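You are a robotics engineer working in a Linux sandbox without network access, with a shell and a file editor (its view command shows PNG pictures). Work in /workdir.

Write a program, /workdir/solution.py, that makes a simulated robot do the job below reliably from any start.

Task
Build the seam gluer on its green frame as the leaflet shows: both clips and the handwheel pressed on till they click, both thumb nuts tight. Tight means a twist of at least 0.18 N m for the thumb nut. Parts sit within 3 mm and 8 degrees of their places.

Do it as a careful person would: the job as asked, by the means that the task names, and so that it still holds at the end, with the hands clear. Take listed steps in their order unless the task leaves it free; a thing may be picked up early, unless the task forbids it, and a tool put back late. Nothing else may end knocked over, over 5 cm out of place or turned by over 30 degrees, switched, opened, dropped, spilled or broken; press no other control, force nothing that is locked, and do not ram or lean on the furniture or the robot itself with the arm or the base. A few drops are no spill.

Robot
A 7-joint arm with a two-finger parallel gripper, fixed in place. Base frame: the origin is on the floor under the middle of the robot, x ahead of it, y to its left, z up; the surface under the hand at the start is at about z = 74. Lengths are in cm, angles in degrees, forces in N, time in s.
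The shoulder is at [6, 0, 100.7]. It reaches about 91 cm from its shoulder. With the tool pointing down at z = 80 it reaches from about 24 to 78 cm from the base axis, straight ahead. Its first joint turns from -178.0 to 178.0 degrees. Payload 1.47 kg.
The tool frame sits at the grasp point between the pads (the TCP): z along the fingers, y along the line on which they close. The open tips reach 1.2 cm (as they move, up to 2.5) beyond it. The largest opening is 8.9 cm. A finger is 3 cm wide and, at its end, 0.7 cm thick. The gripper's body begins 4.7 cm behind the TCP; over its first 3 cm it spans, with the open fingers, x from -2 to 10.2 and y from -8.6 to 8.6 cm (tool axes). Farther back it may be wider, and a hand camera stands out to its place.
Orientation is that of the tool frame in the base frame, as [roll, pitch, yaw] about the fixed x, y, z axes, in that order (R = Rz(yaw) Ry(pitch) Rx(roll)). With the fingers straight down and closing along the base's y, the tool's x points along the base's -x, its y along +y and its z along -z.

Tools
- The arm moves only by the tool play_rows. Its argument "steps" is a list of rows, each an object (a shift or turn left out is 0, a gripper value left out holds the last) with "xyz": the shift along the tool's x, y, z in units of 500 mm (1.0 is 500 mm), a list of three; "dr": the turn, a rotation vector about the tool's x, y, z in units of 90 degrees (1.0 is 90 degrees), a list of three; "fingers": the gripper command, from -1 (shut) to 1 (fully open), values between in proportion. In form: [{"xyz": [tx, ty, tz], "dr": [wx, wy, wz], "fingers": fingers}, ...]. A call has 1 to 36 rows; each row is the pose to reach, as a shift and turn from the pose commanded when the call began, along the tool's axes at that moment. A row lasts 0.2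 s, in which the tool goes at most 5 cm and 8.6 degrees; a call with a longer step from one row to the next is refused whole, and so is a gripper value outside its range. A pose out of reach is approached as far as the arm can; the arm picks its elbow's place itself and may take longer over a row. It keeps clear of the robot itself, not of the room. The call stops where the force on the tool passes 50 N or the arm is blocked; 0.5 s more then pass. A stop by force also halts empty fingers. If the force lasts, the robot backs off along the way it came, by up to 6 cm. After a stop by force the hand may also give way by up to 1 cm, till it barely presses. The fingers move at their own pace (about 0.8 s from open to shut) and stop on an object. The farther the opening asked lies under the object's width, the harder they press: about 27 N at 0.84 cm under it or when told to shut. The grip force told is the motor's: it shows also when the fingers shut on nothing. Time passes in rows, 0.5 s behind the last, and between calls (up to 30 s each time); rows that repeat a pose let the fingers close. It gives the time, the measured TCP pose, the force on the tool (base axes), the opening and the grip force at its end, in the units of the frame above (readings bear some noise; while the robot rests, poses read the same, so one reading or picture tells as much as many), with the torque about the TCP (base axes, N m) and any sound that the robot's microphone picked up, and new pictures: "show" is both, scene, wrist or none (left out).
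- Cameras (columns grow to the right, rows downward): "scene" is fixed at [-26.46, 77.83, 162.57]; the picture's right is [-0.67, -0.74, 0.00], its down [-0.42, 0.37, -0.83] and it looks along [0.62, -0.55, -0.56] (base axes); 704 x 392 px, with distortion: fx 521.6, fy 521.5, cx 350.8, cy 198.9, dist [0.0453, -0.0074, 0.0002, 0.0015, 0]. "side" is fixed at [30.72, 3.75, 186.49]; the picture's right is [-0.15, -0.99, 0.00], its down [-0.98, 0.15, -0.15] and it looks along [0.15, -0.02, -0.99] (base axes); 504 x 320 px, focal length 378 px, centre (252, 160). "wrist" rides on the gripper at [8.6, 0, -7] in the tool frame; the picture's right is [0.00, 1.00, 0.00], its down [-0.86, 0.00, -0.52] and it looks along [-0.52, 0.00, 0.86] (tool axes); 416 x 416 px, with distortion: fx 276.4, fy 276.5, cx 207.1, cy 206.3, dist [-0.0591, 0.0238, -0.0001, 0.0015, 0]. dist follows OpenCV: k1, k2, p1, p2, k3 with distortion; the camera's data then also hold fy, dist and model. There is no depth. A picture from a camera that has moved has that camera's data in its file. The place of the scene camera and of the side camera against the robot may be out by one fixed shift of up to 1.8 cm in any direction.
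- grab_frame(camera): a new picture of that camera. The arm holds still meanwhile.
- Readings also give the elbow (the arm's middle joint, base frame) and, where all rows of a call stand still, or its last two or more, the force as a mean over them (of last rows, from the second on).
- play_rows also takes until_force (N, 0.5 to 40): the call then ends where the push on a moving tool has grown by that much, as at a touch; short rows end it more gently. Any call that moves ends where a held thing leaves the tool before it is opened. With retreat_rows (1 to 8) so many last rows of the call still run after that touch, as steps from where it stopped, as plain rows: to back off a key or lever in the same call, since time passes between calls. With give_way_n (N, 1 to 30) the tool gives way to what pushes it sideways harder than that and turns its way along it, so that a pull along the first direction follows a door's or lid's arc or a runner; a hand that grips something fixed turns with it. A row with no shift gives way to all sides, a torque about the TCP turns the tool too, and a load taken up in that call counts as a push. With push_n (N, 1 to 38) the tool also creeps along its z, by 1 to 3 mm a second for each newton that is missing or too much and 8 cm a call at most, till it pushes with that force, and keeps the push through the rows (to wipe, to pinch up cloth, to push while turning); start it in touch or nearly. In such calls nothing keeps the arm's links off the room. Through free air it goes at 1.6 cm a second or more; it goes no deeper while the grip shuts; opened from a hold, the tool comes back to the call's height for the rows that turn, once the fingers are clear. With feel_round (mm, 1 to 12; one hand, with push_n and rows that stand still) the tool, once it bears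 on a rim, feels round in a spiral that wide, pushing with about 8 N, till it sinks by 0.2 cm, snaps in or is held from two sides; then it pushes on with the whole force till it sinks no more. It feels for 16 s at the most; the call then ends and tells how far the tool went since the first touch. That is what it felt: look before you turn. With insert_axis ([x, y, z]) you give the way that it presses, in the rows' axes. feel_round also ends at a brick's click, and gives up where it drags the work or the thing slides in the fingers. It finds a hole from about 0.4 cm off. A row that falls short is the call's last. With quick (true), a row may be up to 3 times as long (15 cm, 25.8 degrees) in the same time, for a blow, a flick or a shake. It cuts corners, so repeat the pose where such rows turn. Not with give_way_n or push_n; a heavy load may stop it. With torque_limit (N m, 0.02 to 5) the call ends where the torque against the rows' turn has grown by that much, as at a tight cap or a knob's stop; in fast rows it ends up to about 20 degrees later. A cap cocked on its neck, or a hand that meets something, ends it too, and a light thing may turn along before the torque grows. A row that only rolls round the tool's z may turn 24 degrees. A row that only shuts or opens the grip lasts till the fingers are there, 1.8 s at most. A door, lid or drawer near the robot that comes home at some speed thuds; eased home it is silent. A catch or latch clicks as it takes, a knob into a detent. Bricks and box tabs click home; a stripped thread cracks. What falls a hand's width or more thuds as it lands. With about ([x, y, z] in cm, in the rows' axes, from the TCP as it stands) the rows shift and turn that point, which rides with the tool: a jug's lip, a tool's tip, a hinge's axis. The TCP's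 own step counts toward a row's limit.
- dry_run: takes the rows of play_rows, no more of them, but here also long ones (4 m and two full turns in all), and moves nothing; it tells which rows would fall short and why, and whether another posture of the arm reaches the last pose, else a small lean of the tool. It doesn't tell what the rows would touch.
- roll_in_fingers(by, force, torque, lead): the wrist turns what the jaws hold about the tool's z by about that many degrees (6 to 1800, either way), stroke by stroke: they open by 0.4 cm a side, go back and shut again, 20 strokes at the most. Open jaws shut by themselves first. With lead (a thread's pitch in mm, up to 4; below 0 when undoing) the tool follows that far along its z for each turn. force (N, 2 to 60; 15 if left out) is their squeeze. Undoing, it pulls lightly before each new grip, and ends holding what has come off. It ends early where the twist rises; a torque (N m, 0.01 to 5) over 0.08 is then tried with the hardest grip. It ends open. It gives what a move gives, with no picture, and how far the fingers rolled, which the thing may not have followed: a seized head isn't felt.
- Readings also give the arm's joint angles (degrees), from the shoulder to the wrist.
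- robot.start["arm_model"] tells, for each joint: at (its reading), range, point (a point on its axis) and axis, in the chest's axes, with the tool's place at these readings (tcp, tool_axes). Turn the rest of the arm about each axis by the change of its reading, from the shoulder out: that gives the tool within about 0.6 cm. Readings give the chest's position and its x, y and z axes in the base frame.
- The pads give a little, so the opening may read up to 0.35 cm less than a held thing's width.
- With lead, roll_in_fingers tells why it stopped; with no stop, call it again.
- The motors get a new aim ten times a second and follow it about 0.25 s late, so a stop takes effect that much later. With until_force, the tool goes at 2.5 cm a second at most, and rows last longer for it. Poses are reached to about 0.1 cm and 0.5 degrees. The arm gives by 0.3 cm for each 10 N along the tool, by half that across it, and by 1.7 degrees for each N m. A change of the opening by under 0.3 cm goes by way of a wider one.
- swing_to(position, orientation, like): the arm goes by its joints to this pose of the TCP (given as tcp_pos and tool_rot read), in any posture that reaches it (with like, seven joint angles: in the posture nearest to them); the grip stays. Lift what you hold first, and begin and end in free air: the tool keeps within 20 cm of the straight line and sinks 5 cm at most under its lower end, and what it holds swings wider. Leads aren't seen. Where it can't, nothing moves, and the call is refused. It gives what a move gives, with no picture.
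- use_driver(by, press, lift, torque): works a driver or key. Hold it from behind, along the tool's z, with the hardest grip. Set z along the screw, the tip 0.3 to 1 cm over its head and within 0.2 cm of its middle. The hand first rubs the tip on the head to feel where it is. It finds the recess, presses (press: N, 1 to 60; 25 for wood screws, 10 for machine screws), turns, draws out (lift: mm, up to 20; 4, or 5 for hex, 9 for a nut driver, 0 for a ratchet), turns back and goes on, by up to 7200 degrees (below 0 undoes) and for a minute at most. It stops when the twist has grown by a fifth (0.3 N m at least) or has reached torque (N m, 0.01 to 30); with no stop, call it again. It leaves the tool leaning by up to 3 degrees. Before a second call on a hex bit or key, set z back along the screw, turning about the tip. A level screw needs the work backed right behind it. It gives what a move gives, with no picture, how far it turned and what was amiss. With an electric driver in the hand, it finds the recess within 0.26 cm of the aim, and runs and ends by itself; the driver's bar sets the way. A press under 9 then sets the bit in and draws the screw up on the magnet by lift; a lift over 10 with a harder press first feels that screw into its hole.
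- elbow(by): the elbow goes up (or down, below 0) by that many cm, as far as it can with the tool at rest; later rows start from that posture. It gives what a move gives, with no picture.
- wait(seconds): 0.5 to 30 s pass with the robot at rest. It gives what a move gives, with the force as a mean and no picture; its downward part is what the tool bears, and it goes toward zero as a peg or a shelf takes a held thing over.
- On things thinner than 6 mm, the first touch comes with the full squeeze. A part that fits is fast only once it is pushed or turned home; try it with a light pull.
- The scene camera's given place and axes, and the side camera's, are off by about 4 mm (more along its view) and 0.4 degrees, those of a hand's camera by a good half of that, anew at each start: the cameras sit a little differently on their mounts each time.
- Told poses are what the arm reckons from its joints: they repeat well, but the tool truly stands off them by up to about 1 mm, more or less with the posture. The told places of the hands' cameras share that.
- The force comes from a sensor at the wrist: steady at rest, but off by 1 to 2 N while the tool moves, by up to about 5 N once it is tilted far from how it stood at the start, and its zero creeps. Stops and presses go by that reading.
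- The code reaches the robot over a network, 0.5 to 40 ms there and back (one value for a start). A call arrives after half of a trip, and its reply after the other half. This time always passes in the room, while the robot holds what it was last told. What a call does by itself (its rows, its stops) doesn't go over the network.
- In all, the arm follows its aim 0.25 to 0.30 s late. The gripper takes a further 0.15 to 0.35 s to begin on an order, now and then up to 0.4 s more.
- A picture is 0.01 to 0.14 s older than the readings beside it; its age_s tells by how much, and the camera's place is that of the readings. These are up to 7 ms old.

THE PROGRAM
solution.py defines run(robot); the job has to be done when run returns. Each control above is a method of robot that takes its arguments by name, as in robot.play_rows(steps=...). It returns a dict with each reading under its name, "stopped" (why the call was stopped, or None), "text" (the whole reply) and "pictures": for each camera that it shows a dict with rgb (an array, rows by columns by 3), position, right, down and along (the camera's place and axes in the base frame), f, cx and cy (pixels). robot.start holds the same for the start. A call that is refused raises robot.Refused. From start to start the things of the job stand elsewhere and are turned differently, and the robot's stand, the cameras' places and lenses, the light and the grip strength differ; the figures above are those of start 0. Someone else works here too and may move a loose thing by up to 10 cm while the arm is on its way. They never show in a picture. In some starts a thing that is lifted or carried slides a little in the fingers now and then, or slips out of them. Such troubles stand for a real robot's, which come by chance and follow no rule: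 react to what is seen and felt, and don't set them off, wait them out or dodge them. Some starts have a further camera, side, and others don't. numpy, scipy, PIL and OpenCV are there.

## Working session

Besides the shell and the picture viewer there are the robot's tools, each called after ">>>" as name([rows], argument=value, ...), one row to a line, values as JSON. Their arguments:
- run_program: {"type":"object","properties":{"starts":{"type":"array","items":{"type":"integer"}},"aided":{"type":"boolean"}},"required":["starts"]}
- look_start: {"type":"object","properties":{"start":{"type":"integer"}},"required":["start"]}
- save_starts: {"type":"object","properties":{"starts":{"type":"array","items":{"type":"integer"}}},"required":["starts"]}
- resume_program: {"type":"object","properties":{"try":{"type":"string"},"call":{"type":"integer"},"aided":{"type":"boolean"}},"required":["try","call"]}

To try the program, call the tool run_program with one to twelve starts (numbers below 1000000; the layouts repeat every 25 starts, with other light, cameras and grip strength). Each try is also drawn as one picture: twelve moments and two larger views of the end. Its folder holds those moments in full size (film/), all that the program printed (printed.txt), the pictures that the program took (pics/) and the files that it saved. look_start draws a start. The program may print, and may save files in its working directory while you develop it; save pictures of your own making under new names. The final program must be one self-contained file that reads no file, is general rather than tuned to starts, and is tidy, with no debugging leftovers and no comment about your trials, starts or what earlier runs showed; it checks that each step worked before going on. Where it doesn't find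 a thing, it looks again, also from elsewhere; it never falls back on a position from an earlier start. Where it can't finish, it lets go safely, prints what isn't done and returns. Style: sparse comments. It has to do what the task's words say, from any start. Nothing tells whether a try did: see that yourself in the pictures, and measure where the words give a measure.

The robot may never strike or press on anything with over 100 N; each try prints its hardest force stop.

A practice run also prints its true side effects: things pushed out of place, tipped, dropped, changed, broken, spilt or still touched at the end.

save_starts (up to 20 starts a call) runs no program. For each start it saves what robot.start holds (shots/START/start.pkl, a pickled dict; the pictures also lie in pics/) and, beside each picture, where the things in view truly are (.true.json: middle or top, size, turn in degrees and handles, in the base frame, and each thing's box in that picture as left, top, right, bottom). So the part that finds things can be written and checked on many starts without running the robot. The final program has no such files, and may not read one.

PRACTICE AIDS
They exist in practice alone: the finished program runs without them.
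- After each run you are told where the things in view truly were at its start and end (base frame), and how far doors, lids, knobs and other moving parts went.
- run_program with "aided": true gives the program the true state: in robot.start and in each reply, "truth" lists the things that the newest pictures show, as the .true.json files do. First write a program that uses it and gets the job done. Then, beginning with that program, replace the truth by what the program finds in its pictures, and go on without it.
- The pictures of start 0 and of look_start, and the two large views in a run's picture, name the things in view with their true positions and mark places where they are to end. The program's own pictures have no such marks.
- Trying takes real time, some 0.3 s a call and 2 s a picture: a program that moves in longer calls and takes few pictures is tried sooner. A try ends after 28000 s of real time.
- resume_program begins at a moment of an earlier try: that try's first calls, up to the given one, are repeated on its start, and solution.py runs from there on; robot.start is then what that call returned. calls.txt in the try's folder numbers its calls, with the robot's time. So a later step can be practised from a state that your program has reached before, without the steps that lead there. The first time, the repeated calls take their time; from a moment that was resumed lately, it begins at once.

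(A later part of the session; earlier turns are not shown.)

```bash
cd /workdir; cat src/f_scene.py; cat src/e_hand.py
```

```text
# ---------------------------------------------------------------- what lies where

TABLE_FRONT, KIT_REACH, CRADLE_LIFT = 35, 51, 0.44


class Thing:
    def __init__(self, kind, T, score=1.0):
        self.kind, self.T, self.score = kind, T, score
        self.loose, self.misses = kind in PARTS, 0

    @property
    def middle(self):
        return apply(self.T, self.kind.middle)


def apart(things):
    """The best thing at each spot, best first."""
    kept = []
    for thing in sorted(things, key=lambda t: -t.score):
        if thing.score > 0.2 and all(np.linalg.norm(thing.middle - t.middle) > 2.5 for t in kept):
            kept.append(thing)
    return kept


def novelty(thing, traces):
    """The share of its edges that the pictures show and nothing else explains."""
    marks = np.concatenate([t.support(thing.kind.shape, thing.T) for t in traces])
    return marks.sum() / (len(marks) + 10)


class Scene:
    """The things found so far, and the walls and boards around them."""

    def __init__(self, table):
        self.table = table
        self.things, self.borders, self.shunned = [], [], []
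        self.first_views, self.first_spots = [], []
        self.frame = None

    def solids(self, *but):
        return [(t.kind.shape, t.T) for t in self.things if t not in but] + self.borders

    def near(self, point, radius, *but):
        """The solids that come within radius of the point."""
        local = [(s, T, apply(inv(T), point)) for s, T in self.solids(*but)]
        return [(s, T) for s, T, p in local if np.linalg.norm(p - np.clip(p, s.low, s.high)) < radius]

    def usual_rests(self, kind):
        lifts = {PLATE: (0, 0.7, 1.4), FEED: (0, 0.7, 1.4), STEEL: (1.2,), RUBBER: (1.8,), ROD: (2.6,), WHEEL: (CRADLE_LIFT,)}
        return [kind.lying(np.eye(4), self.table + lift) for lift in lifts.get(kind, (0,))]

    def settle(self, kind, T, views, *but, free=False, trust=0.0):
        """The thing fitted to the pictures from about this pose. trust stands in for a colour that doesn't suit."""
        slack = leeway(0.5, 0.3 if kind.round == 1 else 0.03, 0.2, 8)
        if free or kind in (PLATE, FEED):
            slack = leeway(0.5, 0.8, 10, 8)
        others, P = self.near(apply(T, kind.middle), 12, *but), apply(T, kind.shape.wire[::23]) + 0.2 * EZ
        if len(views) > 1:
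            worth = [v.shows(P, others).mean() / gap(v.camera, T) for v in views]
            views = [views[k] for k in np.argsort(worth)[-5:] if worth[k] > 0] or views[:1]
        reach = int(np.clip(0.7 * views[0].f[0] / min(gap(v.camera, T) for v in views), 5, 14))
        T, share = fit(kind.shape, T, views, slack, others, (reach, 5, 3, 2, 1.5))
        return Thing(kind, T, share * max(colour_fit(kind, T, views, others), trust) * self.belongs(kind, T))

    def belongs(self, kind, T):
        """1 on the kit's patch of the table, less beyond it among other people's things, 0 in a board or wall."""
        if self.bordered(apply(T, kind.shape.wire[::9])).mean() > 0.1:
            return 0.0
        return np.clip(1 - (abs((inv(self.frame.T) @ T)[1, 3]) - KIT_REACH) / 25, 0, 1) if self.frame else 1.0

    def search(self, kind, flats, rests, tries=24):
        """The places where the pictures may show such a thing, best first."""
        seeds, views = [], [flat.view for flat in flats]
        lookalikes = kind.lookalikes if rests[0][2, 2] > 0.99 else [np.eye(4)]
        for flat in flats:
            spots = [spot for rest in rests for spot in flat.spots(kind, rest, 30)]
            middles = np.reshape([apply(T, kind.middle) for _, T in spots], (-1, 3))
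            sound = flat.view.shows(middles + [0, 0, 0.3], self.solids()) & ~self.taken(kind, middles)
            seeds += itertools.compress(spots, sound)
        seeds = kind.distinct([T for _, T in sorted(seeds, key=lambda seed: -seed[0])], 0.7, 20, tries)
        found = [self.settle(kind, T @ S, views) for T in seeds for S in lookalikes]
        found = sorted(found, key=lambda t: -t.score)
        found += [self.settle(kind, t.T, views) for t in found[:5]]
        return sorted(found, key=lambda t: -t.score)

    def find_stray(self, kind, flats, expected, spot):
        """The places where a missing part may lie, best first. Its expected lie is None if it has fallen."""
        views, rests = [flat.view for flat in flats], [RESTS[k] for k in steady_rests(kind) | {expected or 0}]
        traces, found = [self.traces(view) for view in views], self.search(kind, flats, self.usual_rests(kind), 16)[:6]
        for R in rests:
            found += self.search(kind, flats, [kind.lying(R, self.table)], 12)[:4]
        found = self.weigh(found, traces, expected)
        if spot is not None and (not found or found[0].score < 0.65):
            found = apart(found + self.weigh(self.search_freely(kind, traces, spot), traces, expected))
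        return apart(self.weigh(sum((self.other_lies(t, rests, views) for t in found[:3]), []), traces, expected) + found)

    def traces(self, view):
        def foreign(uv):
            grain = cv2.erode(likeness(view.tint, WOOD), np.ones((5, 5), np.uint8)) > 0.4
            return grain[uv[:, 1], uv[:, 0]] | self.bordered(view.on_level(uv, self.table))
        return Traces(view, self.solids(), foreign)

    def volume(self, kind, traces, centre, cell, n):
        """A cube of cells, with how well the pictures agree on an edge in each, and on the kind's colour."""
        grid = centre + cell * np.mgrid[-n:n + 1, -n:n + 1, -n:n + 1].transpose(1, 2, 3, 0)
        P = grid.reshape(-1, 3)
        free = (P[:, 2] > self.table - cell) & (P[:, 2] < self.table + 17)
        count, *signs = sum(t.signs(kind, P[free], cell) for t in traces)
        agreed = np.full((2, len(P)), -0.5, np.float32)
        agreed[:, free] = ((np.array(signs) + 0.4) / (count + 1)) ** 2
        solid = ndimage.binary_erosion(self.inside(P).reshape(grid.shape[:3]))
        return grid, *(agreed.reshape(2, *solid.shape) - np.float32(0.5) * solid)

    def search_freely(self, kind, traces, spot):
        """The poses near the spot, turned in any way, that the pictures speak for most."""
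        radius, shape, views = np.linalg.norm(kind.size) / 2, kind.shape, [t.view for t in traces]
        grid, edge, colour = self.volume(kind, traces, np.r_[spot[:2], self.table + 6], 0.5, 28)
        hope = ndimage.gaussian_filter(np.maximum(edge * (0.3 + colour) - 0.12, 0), 0.6 * radius)
        peaks = hope == ndimage.maximum_filter(hope, int(3 * radius))
        seeds, n, pad = [], 8, 10 if kind.round is None or radius < 4 else 20
        cell = radius / (pad - 1)
        wire, skin = (P[np.linspace(0, len(P) - 1, k).astype(int)] - kind.middle
                      for P, k in ((shape.wire, 61), (shape.skin[kind.painted(shape.skin)], 23)))
        for centre in grid[peaks][np.argsort(-hope[peaks])[:4]]:
            cube, edge, colour = self.volume(kind, traces, centre, cell, n + pad)
            edge, colour = (np.lib.stride_tricks.sliding_window_view(a, (2 * n + 1,) * 3) for a in (edge, colour))
            for R in kind.attitudes:
                score = sum(a[tuple(np.round(P @ R.T / cell).astype(int).T + pad)].mean(0) * weight
                            for a, P, weight in ((edge, wire, 1), (colour, skin, 0.15 if kind.grey else 0.6)))
                middle = cube[pad:, pad:, pad:][np.unravel_index(score.argmax(), score.shape)]
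                seeds.append((score.max(), pose(middle - R @ kind.middle, R)))
        seeds = [T for _, T in sorted(seeds, key=lambda seed: -seed[0])[:150]]
        found = [self.settle(kind, T, views, free=True) for T in kind.distinct(seeds, 0.15 * radius, 25, 24)]
        found.sort(key=lambda t: -t.score * novelty(t, traces))
        return [self.settle(kind, t.T, views, free=True) for t in found[:6]]

    def other_lies(self, thing, rests, views):
        """The likeliest ways in which a part could lie at this spot, also on a slant."""
        kind, (T, rest) = thing.kind, resting(thing.kind, thing.T)
        yaw, floor = heading((T @ inv(RESTS[rest]))[:3, 0]), apply(T, kind.shape.wire)[:, 2].min()
        found = [thing]
        for R, a in itertools.product(rests, (0, 90, 180, 270)):
            for level in {self.table, max(self.table, round(floor, 1))}:
                U = kind.lying(turn(EZ, yaw + a) @ R, level)
                U = shift(*(thing.middle - apply(U, kind.middle))[:2]) @ U
                found.append(self.settle(kind, U, views, free=level > self.table))
        found = sorted(found, key=lambda t: -t.score)[:4]
        return found + [self.settle(kind, t.T, views, free=True) for t in found]

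    def grounded(self, kind, T, tilt=4.0, height=0.5):
        """The pose laid flat on the table or on the part's holder if it nearly lies there, else None."""
        U, rest = resting(kind, T)
        upright, middle = U @ inv(RESTS[rest]), apply(T, kind.middle)
        cradled = kind is WHEEL and any(t.kind is CRADLE and gap(t.T, T) < 3 for t in self.things)
        for lift in (0, REST.shape.high[2]) if kind in (PLATE, FEED) else (CRADLE_LIFT * cradled,):
            U = kind.lying(turn(EZ, heading(upright[:3, 0])) @ RESTS[rest], self.table + lift)
            off = middle - apply(U, kind.middle)
            if upright[2, 2] > np.cos(np.radians(tilt)) and abs(off[2]) < height:
                return shift(*off[:2]) @ U

    def lodged(self, thing):
        """Whether a part lies in or on the frame, or leans on something."""
        T, rest = resting(thing.kind, thing.T)
        in_frame = np.all(abs(apply(inv(self.frame.T), thing.middle) - FRAME.middle) < FRAME.size / 2 + [0, 0, 5])
        return in_frame or T[2, :3] @ RESTS[rest][2, :3] < 0.96

    def weigh(self, found, traces, expected):
        """Marks down odd lies, what few pictures show, what known things explain, and what was to be seen before the part fell."""
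        weighed = []
        for thing in found:
            kind, P = thing.kind, apply(thing.T, thing.kind.shape.wire[::7])
            if P[:, 2].min() > self.table - 0.5 and not self.taken(kind, thing.middle[None])[0]:
                sight = sum(t.view.shows(P + [0, 0, 0.2], self.near(thing.middle, 20)).mean() for t in traces)
                score = thing.score * min(0.55 + 0.3 * sight, 1) * min(0.3 + novelty(thing, traces), 1)
                score *= 1 if expected in (None, lie(kind, thing.T)) else 0.88
                if self.grounded(kind, thing.T, 2, 0.15) is None:
                    score *= 0.94 if self.borne(kind, thing.T) else 0.55
                if self.inside(apply(thing.T, kind.shape.cloud[::5])).mean() > 0.25:
                    score *= 0.55
                if expected is None and all(np.linalg.norm(thing.middle - spot) > 3 for spot in self.first_spots):
                    before = [v for v in self.first_views if v.shows(P).mean() > 0.5]
                    score -= 0.7 * max(self.settle(kind, thing.T, before).score - 0.2, 0) if before else 0
                weighed.append(Thing(kind, self.above_table(kind, resting(kind, thing.T)[0]), score))
        return apart(weighed)

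    def inside(self, P, *but):
        """Which of these points lie in a solid."""
        solids = self.near(P.mean(0), np.linalg.norm(np.ptp(P, axis=0)), *but)
        return np.any([np.zeros(len(P), bool)] + [shape.contains(apply(inv(T), P)) for shape, T in solids], 0)

    def borne(self, kind, T):
        """Whether something lies close under a part at this pose."""
        P = apply(T, kind.shape.wire[::len(kind.shape.wire) // 60])
        P = np.vstack([P - drop * EZ for drop in (0, 0.25, 0.5, 0.75, 1)])
        return P[:, 2].min() < self.table or self.inside(P).any()

    def astray(self, thing, views):
        """The pose of a part that clearly isn't at its known place, else None."""
        shape, others = thing.kind.shape, self.near(thing.middle, 15, thing)
        if not self.in_sight(thing, views, 0.15):
            return None
        share = polish(shape, thing.T, views, leeway(0.05, 0.05, 0.5, 0.5), others)[1]
        guesses = [nudge(thing.T, np.r_[0, 0, up, np.radians(tilt) @ thing.T[:3, :3].T]) for up, tilt in (
            (0, (0, 0, 0)), (0.7, (0, 0, 0)), (1.5, (0, 0, 0)), (2.5, (0, 0, 0)), (1, (10, 0, 0)), (1, (-10, 0, 0)), (1, (0, 15, 0)), (1, (0, -15, 0)))]
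        T, best = best_fit(fit(shape, guess, views, leeway(0.3, 0.5, 6, 3), others, (9, 5, 3, 2, 1.5)) for guess in guesses)
        T = thing.kind.nearest_twin(T, thing.T)
        off = np.abs(apply(T, thing.kind.middle) - thing.middle) > (0.28, 0.28, 0.4)
        return T if share < 0.4 or (best > 1.15 * share and (off.any() or angle(T, thing.T) > 7)) else None

    def patch(self):
        """Points just over the table, wherever a part of the kit may lie."""
        P = apply(self.frame.T, np.mgrid[3 - TABLE_FRONT:TABLE_FRONT:3, 3 - KIT_REACH:KIT_REACH + 1:3, 1:2].reshape(3, -1).T)
        return P[~self.bordered(P + 1.5 * EX) & ~self.inside(P)]

    def shown_well(self, P, view):
        ok = np.linalg.norm(P - view.camera[:3, 3], axis=1) < 48
        ok[ok] = view.shows(P[ok], self.solids(), margin=28)
        return ok

    def lacks(self, kind):
        return kind.count - sum(t.kind is kind for t in self.things)

    def loose(self, kind):
        return [t for t in self.things if t.kind is kind and t.loose]

    def take_stock(self, flats, least):
        """Adds the things that are lacking, as far as the pictures show them that well."""
        for kind in (RUBBER, PAN, PLATE, FEED, CLIP, GUIDE, LOW, NUT, ROD, STEEL, REST, TALL, BLOCK, WHEEL):
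            if self.lacks(kind):
                for thing in self.search(kind, flats, self.usual_rests(kind)):
                    if thing.score > least and self.lacks(kind) and not self.taken(kind, thing.middle[None])[0]:
                        self.things.append(Thing(kind, self.above_table(kind, thing.T), thing.score))

    def add_holders(self, views):
        """The rack under the rollers and the cradle under the handwheel."""
        for kind, holder in ((RUBBER, RACK), (WHEEL, CRADLE)):
            for thing in self.loose(kind)[:self.lacks(holder)]:
                T = shift(*thing.T[:2, 3], self.table) @ turn(EZ, heading(thing.T[:3, 1]) - 90)
                self.things.append(self.settle(RACK, T, views) if holder is RACK else Thing(holder, T))

    def confirm(self, thing, views):
        """The thing as these pictures show it near its known pose, or None."""
        kind = thing.kind
        lookalikes = kind.lookalikes if thing.T[2, 2] > 0.99 else [np.eye(4)]
        starts = [nudge(thing.T @ S, np.r_[d, 0, 0, 0, np.radians(a)]) for S in lookalikes
                  for d, a in (((0, 0), 0), ((0, 0), 14), ((0, 0), -14), ((0.6, 0), 0), ((-0.6, 0), 0), ((0, 0.6), 0), ((0, -0.6), 0))]
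        found = [self.settle(kind, T, views, thing, trust=0.65) for T in starts]
        best = max(found, key=lambda t: t.score * (1.06 if angle(t.T, thing.T) < 45 else 1))
        if best.score > 0.4:
            others = self.near(best.middle, 12, thing)
            flat = self.grounded(kind, best.T, height=0.2 if kind in (STEEL, RUBBER, ROD) else 0.45)
            slack = leeway(0.3, 0.3, 3 if kind in (PLATE, FEED) else 0.3, 3) if flat is None else leeway(0.3, 0.005, 0.05, 3)
            T = polish(kind.shape, best.T if flat is None else flat, views, slack, others)[0]
            return Thing(kind, self.above_table(kind, T), best.score)

    def above_table(self, kind, T):
        return raised(T, max(self.table - apply(T, kind.shape.wire)[:, 2].min(), 0))

    def in_sight(self, thing, views, share=0.6):
        P, others = apply(thing.T, thing.kind.shape.wire[::7]) + [0, 0, 0.2], self.solids(thing)
        return [v for v in views if v.shows(P, others).mean() > share]

    def refine_near(self, centre, views):
        for thing in self.things:
            if thing.loose and thing is not centre and gap(thing.T, centre.T) < 12 and self.in_sight(thing, views):
                seen = self.settle(thing.kind, thing.T, views, thing)
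                thing.T = self.above_table(thing.kind, seen.T) if seen.score > 0.55 else thing.T

    def recheck(self, views):
        """Forgets the loose parts that are no longer where they were."""
        for thing in [t for t in self.things if t.loose]:
            showing = self.in_sight(thing, views)
            if showing and self.settle(thing.kind, thing.T, showing, thing).score < 0.35:
                self.things.remove(thing)

    def taken(self, kind, P, but=None):
        """Which points lie off the table or in a part that is known already."""
        out = self.bordered(P)
        if self.frame:
            out |= apply(inv(self.frame.T), P)[:, 0] < -TABLE_FRONT
        for thing in self.things:
            Q, shape = apply(inv(thing.T), P), thing.kind.shape
            if thing is not but and thing.kind in PARTS and (thing.kind is not PAN or kind is PAN or kind.grey):
                out |= np.all((Q > shape.low - 0.3) & (Q < shape.high + 0.3), 1)
        return out

    def find_borders(self, flats):
        """Long straight edges at table level round the frame: the pale feet of leaning boards behind it, walls beside it."""
        self.borders = []
        depth, side = np.arange(13, 62, 0.25), np.arange(-80, 80, 0.5)
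        grid = np.dstack([*np.meshgrid(depth, side, indexing="ij"), np.zeros((len(depth), len(side)))])
        for yaw, swings in ((0, range(-6, 7)), (90, (0,)), (-90, (0,))):
            lines = []
            for T in (self.frame.T @ turn(EZ, yaw + a) for a in swings):
                edge, pale, seen = self.edge_map(flats, apply(T, grid), heading(T[:3, 1]))
                step = np.roll(pale, -2, 0) - np.roll(pale, 2, 0)
                lined = ndimage.binary_closing((edge > 0.35) & ((step > 0.12) | (yaw != 0)), np.ones((1, 7 if yaw else 3)))
                for i, run in ndimage.find_objects(ndimage.label(lined, [[0, 0, 0], [1, 1, 1], [0, 0, 0]])[0]):
                    a, b = side[run][[0, -1]]
                    ends = seen[i, :run.start][0, -6:].all(), seen[i, run.stop:][0, :6].all()
                    if b - a > (19 if all(ends) else 13) and yaw == 0:
                        a, b = a - (0.4 if ends[0] else 40), b + (0.4 if ends[1] else 40)
                        lines.append((-(edge * step)[i, run].sum(), T, depth[i][0], a, b, 15))
                    elif b - a > 12 and yaw != 0 and lined[i].sum() > 0.6 * seen[i].sum():
                        lines.append((depth[i][0], T, depth[i][0], -99, 99, 0))
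            for _, T, d, a, b, back in sorted(lines, key=lambda line: line[0]):
                if not self.bordered(apply(T, [[d + 3, np.clip(0, a + 4, b - 4), 1]])).any():
                    outline = [(d - 1.2, -1), (d - 1.2 + back, 27 if back else 80), (d + 60, 27), (d + 60, -1)]
                    self.borders.append((Shape([Prism(1, a, b, outline)], 99), T))

    def edge_map(self, flats, P, direction):
        """For points of the table: how clear an edge of that heading runs there, their brightness, and whether they are seen."""
        total = 0
        for flat in flats:
            edge = flat.edges(self.table)[round(direction / 180 * flat.WAYS) % flat.WAYS]
            tint, seen = flat.tints(self.table)
            at = np.float32((P[..., :2] - flat.xy[0, 0]) / flat.CELL)[..., ::-1].copy()
            maps = np.dstack([cv2.dilate(edge, np.ones((3, 3), np.uint8)), tint[..., 0] * seen, seen])
            total = total + cv2.remap(maps, at, None, cv2.INTER_LINEAR)
        edge, pale, count = total.transpose(2, 0, 1)
        seen = (count > 0.9) & ~self.bordered(P.reshape(-1, 3)).reshape(count.shape)
        return edge * seen / np.maximum(count, 1), pale / np.maximum(count, 1), seen

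    def bordered(self, P):
        return np.any([np.zeros(len(P), bool)] + [shape.contains(apply(inv(T), P)) for shape, T in self.borders], 0)


# ---------------------------------------------------------------- the hand

def fingertip(width):
    """How far the tips reach beyond the TCP at this opening."""
    return np.sqrt(5.5 ** 2 - (width / 2 - 0.9) ** 2) - 2.99


def hand_boxes(width):
    """The hand's room as low and high corners in tool axes; the first four are the fingers."""
    h, tip = width / 2, fingertip(width)
    sided = [(1.55, 0.72, tip - 1.0, tip), (1.55, 1.45, tip - 4.0, tip - 1.0),
             (1.7, 2.3, tip - 4.8, tip - 4.0), (2.0, 4.2, -9.0, tip - 4.8)]
    boxes = [((-x, min(s * h, s * (h + t)), z0), (x, max(s * h, s * (h + t)), z1)) for x, t, z0, z1 in sided for s in (1, -1)]
    body = [((-2.0, -5.0, -6.2), (2.75, 5.0, -4.55)), ((-2.45, -5.0, -7.7), (3.1, 5.0, -6.2)),
            ((-3.8, -5.2, -17.0), (3.8, 5.2, -7.7)), ((-5.75, -1.7, -11.8), (-3.8, 1.7, -8.0)),
            ((-4.8, -4.8, -30.0), (4.8, 4.8, -17.0))]
    camera = [((6.4, -2.1, -10.4), (11.3, 2.1, -5.4)), ((3.0, -0.8, -13.5), (8.0, 0.8, -8.5))]
    return np.array(boxes + body + camera)


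def corners(boxes):
    return np.where(np.array(list(itertools.product((0, 1), repeat=3)))[:, None], boxes[:, 1], boxes[:, 0])


@functools.lru_cache(32)
def finger_screen(width):
    """What of the hand can hide things from its camera."""
    h, tip = width / 2, fingertip(width)
    return Shape([box(-x, x, s * (h + t0), s * (h + t1), z0, z1) for s in (1, -1) for x, t0, t1, z0, z1 in (
        (1.62, 0.03, 0.8, tip - 4.2, tip + 0.05), (1.1, 0.8, 1.45, tip - 4.2, tip - 1.2), (1.8, 0, 2.0, -6, tip - 3.7),
        (1.8, 2.0, 4.0, -6, tip - 5))], 9)


def finger_shape(width):
    """The fingers, with only those edges that stand out against the table."""
    h, tip = width / 2, fingertip(width)
    return Shape([box(-1.39, 1.61, s * h, s * (h + 0.68), tip - 4.2, tip - 0.22) for s in (1, -1)], 0.15,
                 lambda P: (P[:, 2] < tip - 3.5) | ((abs(P[:, 1]) > h + 0.6) & (P[:, 2] < tip - 1.2))
                 | ((P[:, 0] > 1.3) & (abs(P[:, 1]) < h + 0.6)))
```

```bash
cd /workdir; cat src/d_parts.py; cat dev/hooks.py dev/stress.py dev/st.sh dev/build.py dev/rv.py
```

```text
# ---------------------------------------------------------------- the kit

def slider(height, top, bottom):
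    def outline(w):
        return ([(-w, 0)] + (arc(0, 0, 0.53, 180, 0, 7) if bottom else []) + [(w, 0), (w, height)]
                + (arc(0, height, 0.53, 0, -180, 7) if top else []) + [(-w, height)])
    return Shape([Prism(1, -0.96, -0.675, outline(1.6)), Prism(1, -0.675, 0.675, outline(1.06)),
                  Prism(1, 0.675, 0.96, outline(1.6))], 0.15)


def slab(x, y, height, bore, holes):
    return Shape([Prism(2, 0, height, rect(-x, x, -y, y), *(circle(u, v, bore) for u, v in holes))], 0.2)


def rounded(x, y, r):
    return [p for k, (u, v) in enumerate(((1, 1), (-1, 1), (-1, -1), (1, -1)))
            for p in arc(u * (x - r), v * (y - r), r, 90 * k, 90 * k + 90, 4)]


def roller(radius, tail):
    return Shape(spindle((0.45, -tail, -6.35), (0.73, -6.35, -5), (radius, -5, 5), (0.73, 5, 6.35), (0.45, 6.35, 8.6)))


def frame_shape():
    prisms = [box(-9.8, 8.2, -9, 9, 0, 0.93)]
    upright = [(-2.2, 0.93), (3.99, 0.93), (3.99, 7.57), (3.85, 7.57), (3.29, 6.97), (3.29, 6.16), (2.2, 6.16),
               (2.2, 11.65), (1.1, 11.65), (1.1, 3.93), (-1.1, 3.93), (-1.1, 11.65), (-2.2, 11.65)]
    for s in (1, -1):
        prisms += [Prism(1, s * 6.83, s * 8.01, upright),
                   box(-7.88, -3.55, s * 3.7, s * 5.12, 0.93, 7.35), box(5.0, 7.41, s * 3.7, s * 5.12, 0.93, 6.9),
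                   Prism(1, -3, 3, rect(min(s * 3.05, s * 3.45), max(s * 3.05, s * 3.45), 0.93, 1.55)),
                   box(-2, 2, s * 5.83, s * 6.23, 0.93, 1.55)]
        prisms += [Prism(2, z0, z1, circle(x, s * y, r, 12)) for x, y, r, z0, z1 in (
            (1.66, 7.42, 0.26, 11.65, 12.5), (-1.66, 7.42, 0.26, 11.65, 12.5), (-6.92, 4.4, 0.28, 7.35, 10.55),
            (-4.12, 4.4, 0.25, 7.35, 9.35), (6.23, 4.4, 0.25, 6.9, 8.12))]
    return Shape(prisms, 0.3, lambda P: (abs(P[:, 2] - 11.45) < 0.35) & (abs(P[:, 1]) > 6))


class Kind:
    """A sort of thing. colour bounds its tint; twins names its axes of half turns, a capital that of any turn."""

    def __init__(self, name, shape, colour, twins="z", count=1):
        self.name, self.shape, self.colour, self.count = name, shape, np.float32(colour), count
        self.middle, self.size = (shape.low + shape.high) / 2, shape.high - shape.low
        self.round = next(("XYZ".index(a) for a in twins if a.isupper()), None)
        axes = [np.eye(3)["xyz".index(a)] for a in twins if a.islower()]
        self.twins = [np.eye(4)] + [pose(self.middle) @ turn(axis, 180) @ pose(-self.middle) for axis in axes]
        self.lookalikes = [np.eye(4)]
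        self.grey = colour in (METAL, WHITE, BLACK)
        self.plans = {}

    def painted(self, P):
        """Which of these points have its colour: of a roller only the barrel."""
        return abs(P[:, 1]) < (5.1 if self.round == 1 else np.inf)

    def lying(self, R, level):
        """The pose with this turn that rests on the level."""
        return shift(z=level - apply(R, self.shape.wire)[:, 2].min()) @ R

    def nearest_twin(self, T, like):
        """Of the poses that look the same as T, the one turned least from like."""
        twins = [T @ S for S in self.twins]
        if self.round is not None:
            a, b = (self.round + 1) % 3, (self.round + 2) % 3
            turns = [U[:3, :3].T @ like[:3, :3] for U in twins]
            twins = [U @ turn(np.eye(3)[self.round], heading((R[a, a] + R[b, b], R[b, a] - R[a, b]))) for U, R in zip(twins, turns)]
        return min(twins, key=lambda U: angle(U, like))

    def distinct(self, poses, distance, degrees, count):
        """The first so many poses that differ from those before them."""
        kept = []
        for T in poses:
            twins = (self.nearest_twin(U, T) for U in kept)
            if len(kept) < count and all(gap(T, U) > distance or angle(T, U) > degrees for U in twins):
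                kept.append(T)
        return kept

    def attitudes(self):
        """Turns that bring it within about 10 degrees of any way it can lie."""
        count = 5000 if self.round is None else 1200
        return Rotation.random(count // len(self.twins), 0).as_matrix()

    def span(self, rest):
        """The turn about the vertical after which it looks the same."""
        if self.round is not None:
            return 0 if abs(rest[2, self.round]) > 0.9 else 360 / len(self.twins)
        return 180 if any((rest @ S @ inv(rest))[2, 2] > 0.9 for S in self.twins[1:]) else 360

    def plan(self, rest):
        """Seen from above: points and directions of its lower edges, points on it and points around it."""
        key = rest.round(2).tobytes()
        if key not in self.plans:
            eye = apply(inv(rest), [60, 50, 1e4])
            k = self.shape.seen_from(eye)[0]
            P, tangent = apply(rest, self.shape.P[k]), self.shape.tangent[k] @ rest[:3, :3].T
            k = np.flatnonzero((abs(tangent[:, 2]) < 0.8) & (P[:, 2] < P[:, 2].min() + (4 if self is FRAME else 7)))
            k = k[np.linspace(0, len(k) - 1, 56).astype(int)]
            skin, wire = (Q[self.painted(Q)] for Q in (self.shape.skin, self.shape.wire))
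            skin = skin[~self.shape.hides(skin + 0.2 * unit(eye), eye)]
            skin, wire = apply(rest, skin[np.linspace(0, len(skin) - 1, 23).astype(int)]), apply(rest, wire)
            ways = np.c_[circle(0, 0, 1), np.zeros(16)]
            halo = wire[np.argmax(wire @ ways.T, 0)] + ways * (0.6 + 0.25 * np.ptp(P[k, 2]))
            self.plans[key] = P[k], tangent[k], skin, halo
        return self.plans[key]


GREEN = (-1.3, 0.1, -0.8, -0.2, -0.05, 0.35)
WOOD = (-0.9, 0.3, 0.15, 0.42, 0.15, 0.45)
METAL = (-0.5, 0.9, -0.08, 0.08, -0.14, 0.14)
BRASS = (-0.9, 0.6, 0.1, 0.36, 0.42, 0.95)
BLACK = (-2.0, -0.25, -0.1, 0.1, -0.25, 0.08)
WHITE = (0.1, 1.2, -0.05, 0.1, -0.08, 0.12)

FRAME = Kind("frame", frame_shape(), GREEN, "")
RACK = Kind("rack", Shape([box(-9.25, 9.25, -8, 8, 0, 0.45), box(-9.25, 9.25, 7, 8, 0.45, 2.9),
                           box(-9.25, 9.25, -8, -7, 0.45, 2.9)], 0.3), WOOD)
REST = Kind("plate rest", Shape([box(-7.5, 7.5, 2, 3, 0, 1.4), box(-7.5, 7.5, -3, -2, 0, 1.4),
                                 box(-1.2, 1.2, -2, 2, 0, 0.6)], 0.3), WOOD)
CRADLE = Kind("wheel cradle", Shape([box(-2.6, 2.6, -1.6, 1.6, 0, 1.2)], 0.3), WOOD)
PAN = Kind("paste pan", Shape([Prism(2, 0.3, 3.6, rounded(2.9, 5.7, 0.66), rounded(2.66, 5.46, 0.45)),
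                               Prism(2, 0, 0.3, rounded(2.9, 5.7, 0.66))], 0.25), METAL)
LOW = Kind("low bronze bearing", slider(1.8, True, False), (-1.2, 0.7, 0.08, 0.36, 0.28, 0.95), "z", 2)
TALL = Kind("tall white bearing", slider(3.8, True, True), WHITE, "xyz", 2)
BLOCK = Kind("black pressure block", slider(2.08, False, True), BLACK, "z", 2)
STEEL = Kind("steel paste roller", roller(2.2, 10.8), METAL, "Y")
RUBBER = Kind("red rubber roller", roller(1.6, 8.6), (-0.8, 0.2, 0.55, 1.2, -0.1, 0.25), "Yz")
ROD = Kind("brass metering rod", Shape(spindle((0.38, -8.25, -5), (0.54, -6.7, -6.3), (0.6, -5, 5), (0.38, 5, 8.25),
                                               (0.54, 6.3, 6.7), (0.78, 8.25, 10.4))), BRASS, "Y")
CLIP = Kind("orange clip", slab(2.4, 0.9, 1.4, 0.28, [(1.66, 0), (-1.66, 0)]),
            (-0.8, 0.3, 0.45, 0.8, 0.3, 0.8), "xyz", 2)
WHEEL = Kind("handwheel", Shape([Prism(1, -0.9, 0.9, circle(0, 0, 2.09, 24), circle(0, 0, 0.5)),
                                 Prism(1, -1.12, -0.9, circle(0, 0, 1.25, 24))]), BLACK, "Y")
PLATE = Kind("yellow delivery plate", slab(1.9, 5.6, 0.8, 0.34, [(0, 4.4), (0, -4.4)]),
             (-0.3, 0.6, -0.02, 0.24, 0.42, 1.05), "xyz")
FEED = Kind("feed table", slab(2.9, 5.6, 0.6, 0.355, [(u, v) for u in (1.4, -1.4) for v in (4.4, -4.4)]), METAL, "xyz")
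GUIDE = Kind("blue side guide", slab(2.7, 0.8, 1.2, 0.35, [(1.4, 0), (-1.4, 0)]),
             (-0.8, 0.4, -0.6, -0.2, -0.6, -0.2), "xyz", 2)
NUT = Kind("thumb nut", Shape([Prism(2, 0, 0.4, circle(0, 0, 0.7), circle(0, 0, 0.28)),
                               Prism(2, 0.4, 1.42, circle(0, 0, 1.28, 24), circle(0, 0, 0.28))], 0.15), BRASS, "Z", 2)
FRAME.lookalikes = [pose(FRAME.middle) @ turn(EZ, a) @ pose(-FRAME.middle) for a in (0, 90, 180, 270)]
for _kind in (STEEL, ROD, WHEEL):
    _kind.lookalikes += [shift(y=share * _kind.middle[1]) @ turn(EZ, 180) for share in (0, 2.3)]
for _kind in (LOW, TALL, BLOCK):
    _kind.lookalikes.append(turn(EZ, 90))
PARTS = (PAN, LOW, STEEL, ROD, TALL, RUBBER, BLOCK, CLIP, WHEEL, PLATE, FEED, GUIDE, NUT)


# ================= development hooks
import pickle, traceback, os, time, re
np.set_printoptions(precision=2, suppress=True, linewidth=200)
NAME = {v: n for n, v in list(globals().items()) if isinstance(v, Kind) and n.isupper()}
STATE = dict(calls=0, looks=[], job=None, t0=time.time(), rt=0)
def log(*a):
    with open('log.txt', 'a') as f: print(*a, file=f)
def rel(T):
    j = STATE['job']
    F = j.scene.frame.T if j.scene.frame else np.eye(4)
    U = inv(F) @ T
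    return f"{U[:3, 3]} r{np.degrees(rotvec(U)).round(1)}"
def hand(T):
    j = STATE['job']; F = j.scene.frame.T if j.scene.frame else np.eye(4); c = split(T)
    return f"{(inv(F) @ T)[:3, 3]} yaw {c[6]:.1f} tilt {np.degrees(c[3:5]).round(1)}"
def err(kind, T):
    tr = STATE.get('truth')
    if not tr: return ''
    tr = tr['things'] if isinstance(tr, dict) else tr
    c = [np.array(o['centre']) - apply(T, kind.middle) for o in tr if o['name'] == kind.name]
    return f"T-E {min(c, key=np.linalg.norm)}" if c and min(map(np.linalg.norm, c)) < 4 else ''
class Spy:
    def __init__(self, r): self.r = r
    def __getattr__(self, n):
        f = getattr(self.r, n)
        if n in ('start', 'Refused'): return f
        def g(**k):
            t = time.time(); x = f(**k); STATE['rt'] += time.time() - t
            if n == 'grab_frame': STATE['truth'] = x.get('truth')
            return x
        return g
def wrap_(cls, name, after=None, before=None):
    f = getattr(cls, name)
    def g(self, *a, **k):
        if before: before(self, *a, **k)
        r = f(self, *a, **k)
        if after: after(self, r, *a, **k)
        return r
    setattr(cls, name, g)
def _call(self, r, name, **k):
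    STATE['calls'] += 1; R = self.reply
    if time.time() - STATE['t0'] > globals().get('LIMIT', 3600): raise SystemExit
    opts = {a: b for a, b in k.items() if a != 'steps'}
    extra = ' | '.join(l for l in R['text'].split('\n') if not re.match(r'\s*(time_s|tcp_pos|tool_rot|contact_force|ft_torque|gripper_width|grip_force|joint angles|joints allow|mean force|elbow|chest)', l))
    log(f"   #{STATE['calls']} t{R['time_s']:.0f} {name[:4]} {len(k.get('steps', ()))} {opts or ''} -> {hand(self.pose)} F{np.array(R['contact_force']).round(1)} w{R['gripper_width']:.2f} q{np.round(R['joint angles']).astype(int)[[2,4,5,6]]} {extra[:500].replace('the force on the tool changed by as much as was asked; the commanded pose now lies on the row', '').replace('s line, as far along as the tool got', '')}")
wrap_(Arm, 'call', _call)
def _look(self, v):
    STATE['calls'] += 1; v.number = STATE['calls']
    STATE['looks'].append((v.number, v.camera, v.hand, self.width)); log(f"   #{v.number} look")
    pickle.dump(STATE['looks'], open('looks.pkl', 'wb'))
wrap_(Arm, 'look', _look)
def things(j): return [(NAME[t.kind], t.T, t.loose, t.score, 0) for t in j.scene.things]
def _mount(self, kind, seat, *a, **k):
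    log(f"== MOUNT {NAME[kind]} {seat} after call {STATE['calls']} real {time.time() - STATE['t0']:.0f} robot {STATE['rt']:.0f}")
    pickle.dump(dict(things=things(self), borders=[(s.prisms[0].lo, s.prisms[0].hi, s.prisms[0].rings[0], T) for s, T in self.scene.borders],
                     table=self.scene.table, mount=self.arm.mount, correction=self.arm.correction), open(f"state{STATE['calls']}.pkl", 'wb'))
def _after(self, r, kind, *a):
    if self.arm.robot.start.get('truth') is None: return
    if kind in LATCHING: self.arm.look()
    tr = STATE.get('truth') or []; tr = tr['things'] if isinstance(tr, dict) else tr; out = []
    for k, seats, *_ in STEPS:
        for o in tr:
            if o['name'] == k.name:
                d = min((apply(inv(self.scene.frame.T), o['centre']) - k.middle - s for s in seats), key=np.linalg.norm)
                if 0.22 < np.linalg.norm(d) < 5: out.append(f"{NAME[k]} {d}")
    if out: log('  OFF', *out)
wrap_(Job, 'mount', _after, _mount)
wrap_(Job, 'survey', lambda self, r: log('SURVEY frame', self.scene.frame.T[:3, 3], 'corr', self.arm.correction[:3, 3], [(round(heading(T[:3, 0])), s.low[:2], round(float(s.high[1]), 1)) for s, T in self.scene.borders], '\n' + '\n'.join(f"     {NAME[t.kind]} {t.middle} {t.score:.2f}" for t in self.scene.things)))
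wrap_(Job, 'plan', lambda self, p, thing, place: log(f"  plan {NAME[thing.kind]} at {thing.middle} NONE") if p is None else log(f"  plan {NAME[thing.kind]} at {thing.middle} cost {p.cost:.1f} pick {hand(p.at)} w{p.width:.2f} G{p.grip[:3, 3]} put {hand(p.goal @ p.grip)} drop {p.drop:.1f}", 'direct' if p.place is place else 'STAGE'))
wrap_(Scene, 'confirm', lambda self, t, thing, views: log('  confirm', 'LOST' if t is None else f"{t.score:.2f} moved {t.middle - thing.middle} {angle(t.T, thing.T):.1f} {err(t.kind, t.T)}"))
def _held(self, view): STATE['g'] = self.grip
def _held2(self, r, view):
    k = self.held.kind; a, b, slid, firm = self.debug; m = lambda g: apply(inv(g), k.middle); T = view.hand @ inv(self.grip)
    log(f"  held {a:.2f} slid {m(self.grip) - m(STATE['g'])} {angle(self.grip, STATE['g']):.1f} | firm {m(inv(firm) @ view.hand) - m(STATE['g'])} | loose {b:.2f} {m(inv(slid) @ view.hand) - m(STATE['g'])} {angle(slid, firm):.1f} {err(k, T)}")
wrap_(Job, 'see_held', _held2, _held)
wrap_(Job, 'line_up', lambda self, r, plan: log(f"  aim -> tool {hand(r[0])} drop {r[1]:.1f}"))
def _as0(self, *a): self.debug = None
wrap_(Scene, 'astray', lambda self, r, thing, views: log("  inspect", 'hidden' if self.debug is None else f"{'ASTRAY' if r is not None else 'ok'} {self.debug[0]:.2f} free {self.debug[1]:.2f} {(self.debug[2] - thing.T)[:3, 3]} {angle(thing.kind.nearest_twin(self.debug[2], thing.T), thing.T):.1f}", err(thing.kind, thing.T)), _as0)
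wrap_(Scene, 'find_stray', lambda self, r, kind, *a: log('  stray', *[f'{rel(t.T)} {t.score:.2f} {err(kind, t.T)};' for t in r[:2]]))
wrap_(Job, 'rescue', before=lambda self, thing: log('  DRAG', NAME[thing.kind]))
_cr = choose_rescue
def choose_rescue(room, thing):
    w = _cr(room, thing); log('  rescue', w and f'{hand(w[0])} open {w[1]:.1f} by {w[2]}'); return w
wrap_(Job, 'look_for', before=lambda self, kind, *a, **k: log('  LOOK FOR', NAME[kind]))
_Mishap = Mishap.__init__
def _mi(self, *a): log('  MISHAP', *a); _Mishap(self, *a)
Mishap.__init__ = _mi
_init = Job.__init__
def _ji(self, robot): _init(self, robot); STATE['job'] = self
Job.__init__ = _ji
_run = run
def run(robot):
    if RESUME:
        S = pickle.loads(RESUME[1]); STATE['calls'] = RESUME[0] - 1
        def survey(self):
            self.arm.mount, self.arm.correction, self.scene.table = S['mount'], S['correction'], S['table']
            self.scene.borders = [(Shape([Prism(1, a, b, ring)], 99), T) for a, b, ring, T in S['borders']]
            for n, T, loose, score, regrips in S['things']:
                t = Thing(globals()[n], T, score); t.loose = loose; self.scene.things.append(t)
            self.scene.frame = self.scene.things[0]
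        Job.survey = survey
        robot.start.setdefault('pictures', {})
        if 'wrist' not in robot.start['pictures']: robot.start['pictures']['wrist'] = robot.grab_frame(camera='wrist')['pictures']['wrist']; STATE['calls'] += 1
        done = {}
        for n, T, loose, *_ in S['things']: done[n] = done.get(n, 0) + (not loose)
        m = Job.mount
        def mount(self, kind, *a, **k):
            if done.get(NAME[kind], 0) > 0: done[NAME[kind]] -= 1; return
            return m(self, kind, *a, **k)
        Job.mount = mount
    if STOP:
        m2 = Job.mount
        def mount2(self, kind, *a, **k):
            if NAME[kind] == STOP: _mount(self, kind, *a); raise SystemExit
            return m2(self, kind, *a, **k)
        Job.mount = mount2
    t0 = time.time()
    try: _run(Spy(robot))
    except SystemExit: pass
    except Exception: log(traceback.format_exc()); print(traceback.format_exc()[-600:])
    log(f"END real {time.time() - t0:.0f}s robot {STATE['rt']:.0f} cpu {time.process_time():.0f}")

# ---- development only: lets go of parts in mid-carry
import time as _t
_SP = dict(rng=None, done=set(), t0=_t.time())
P_DROP, OVER = {}, True
_line_up = Job.line_up
def _stress(self, plan):
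    if _SP['rng'] is None: _SP['rng'] = np.random.default_rng(int(abs(self.arm.correction[:3, 3]).sum() * 1e5) + SEED)
    rng, key = _SP['rng'], plan.place.T.tobytes()
    if _t.time() - _SP['t0'] > LIMIT: raise SystemExit
    if isinstance(plan.place, Seat) and key not in _SP['done']:
        _SP['done'].add(key)
        if rng.random() < P_DROP.get(plan.place.kind, P_ANY):
            room, goal = self.room(), plan.place.lookout @ plan.goal @ self.grip
            poses = [self.arm.aim]
            for g in (room.aloft(self.arm.aim, 5), room.aloft(goal, 5), goal): poses += line(poses[-1], g, 4.0)
            near = [i for i, T in enumerate(poses) if i > 0 and np.abs((inv(self.scene.frame.T) @ T)[:2, 3]).max() < 10.5]
            k = int(rng.choice(near)) if near and OVER else int(rng.integers(1, max(len(poses) - 1, 2)))
            log('  INJECT at', hand(poses[k]))
            if k > 1: self.arm.follow(poses[1:k])
            self.arm.follow((poses[k:] + [poses[-1]] * 4)[:4], min(self.arm.width + 1.5, 8.8)); self.arm.fingers(0)
            raise Mishap('injected drop')
    return _line_up(self, plan)
Job.line_up = _stress
#!/bin/bash
# st.sh run [from] [n] : only mounts with trouble
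bash /workdir/dev/sm.sh $1 "${2:-MOUNT}" ${4:-175} | grep -v "aim ->\|inspect ok\|roll 0\|row [0-9]*: '$" | python -c "
import sys,re
B=re.split(r'(?m)^(?===)',sys.stdin.read())
for b in B:
    if re.search('MISHAP|DRAG|STAGE|ASTRAY|LOOK|OFF(?! NUT)|END',b):
        b=re.sub(r' \| firm .*? \| loose',' loose',b); b=re.sub(r'pick \[.*?\] ','',b); b=re.sub(r'(stray .*?;).*',r'\1',b)
        print('\n'.join(b.strip().split('\n')[:${3:-40}]))
"
import sys,glob,pickle
# build.py final | dev [stop=KIND] [resume=run:call] [extra=file]
src=''.join(open(f).read() for f in sorted(glob.glob('/workdir/src/*.py')))
o=dict(a.split('=') for a in sys.argv[2:])
if sys.argv[1]=='dev':
    R=None
    for mark,line in (("        if slid_share > max(","        self.debug = share, slid_share, slid, T\n"),("        T = thing.kind.nearest_twin(T, thing.T)\n","        self.debug = share, best, T\n")):
        assert src.count(mark)==1,mark; src=src.replace(mark,line+mark)
    if 'resume' in o:
        r,c=o['resume'].split(':'); R=(int(c),open(glob.glob(f'/workdir/runs/{r}*/state{c}.pkl')[0],'rb').read())
    src+=f"\nRESUME = {R!r}\nSTOP = {o.get('stop')!r}\n"+(open(o['extra']).read() if 'extra' in o else '')+open('/workdir/dev/hooks.py').read()
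open('/workdir/solution.py','w').write(src); compile(src,'s','exec')
from all import *
import glob,json
def rundir(r): return glob.glob(f'/workdir/runs/{r}*')[0]
def looks(r):
    d=rundir(r); L=pickle.load(open(d+'/looks.pkl','rb')); fs=sorted(glob.glob(d+'/pics/*_wrist.json'),key=lambda f:int(f.split('/')[-1].split('_')[0]))[-len(L):]; out={}
    for (n,cam,hand,w),f in zip(L,fs):
        p=json.load(open(f)); p['rgb']=cv2.imread(f[:-5]+'.png')[:,:,::-1]; out[n]=(p,cam,hand,w)
    return out
def view(L,n): p,cam,hand,w=L[n]; return View(p,cam,hand,finger_screen(round(w,1)))
def state(r,c=None):
    fs=sorted(glob.glob(rundir(r)+'/state*.pkl'),key=lambda f:int(f.split('state')[-1][:-4])); f=fs[-1] if c is None else [f for f in fs if int(f.split('state')[-1][:-4])<=c][-1]
    D=pickle.load(open(f,'rb')); S=Scene(D['table']); S.borders=[(Shape([Prism(1,a,b,ring)],99),T) for a,b,ring,T in D['borders']]
    for n,T,loose,score,rg in D['things']:
        t=Thing(globals()[n],T,score); t.loose=loose; S.things.append(t)
    S.frame=S.things[0]; return S
def rp(S,p,r=(0,0,0)): return S.frame.T@nudge(pose(p),np.r_[0,0,0,np.radians(r)])
```

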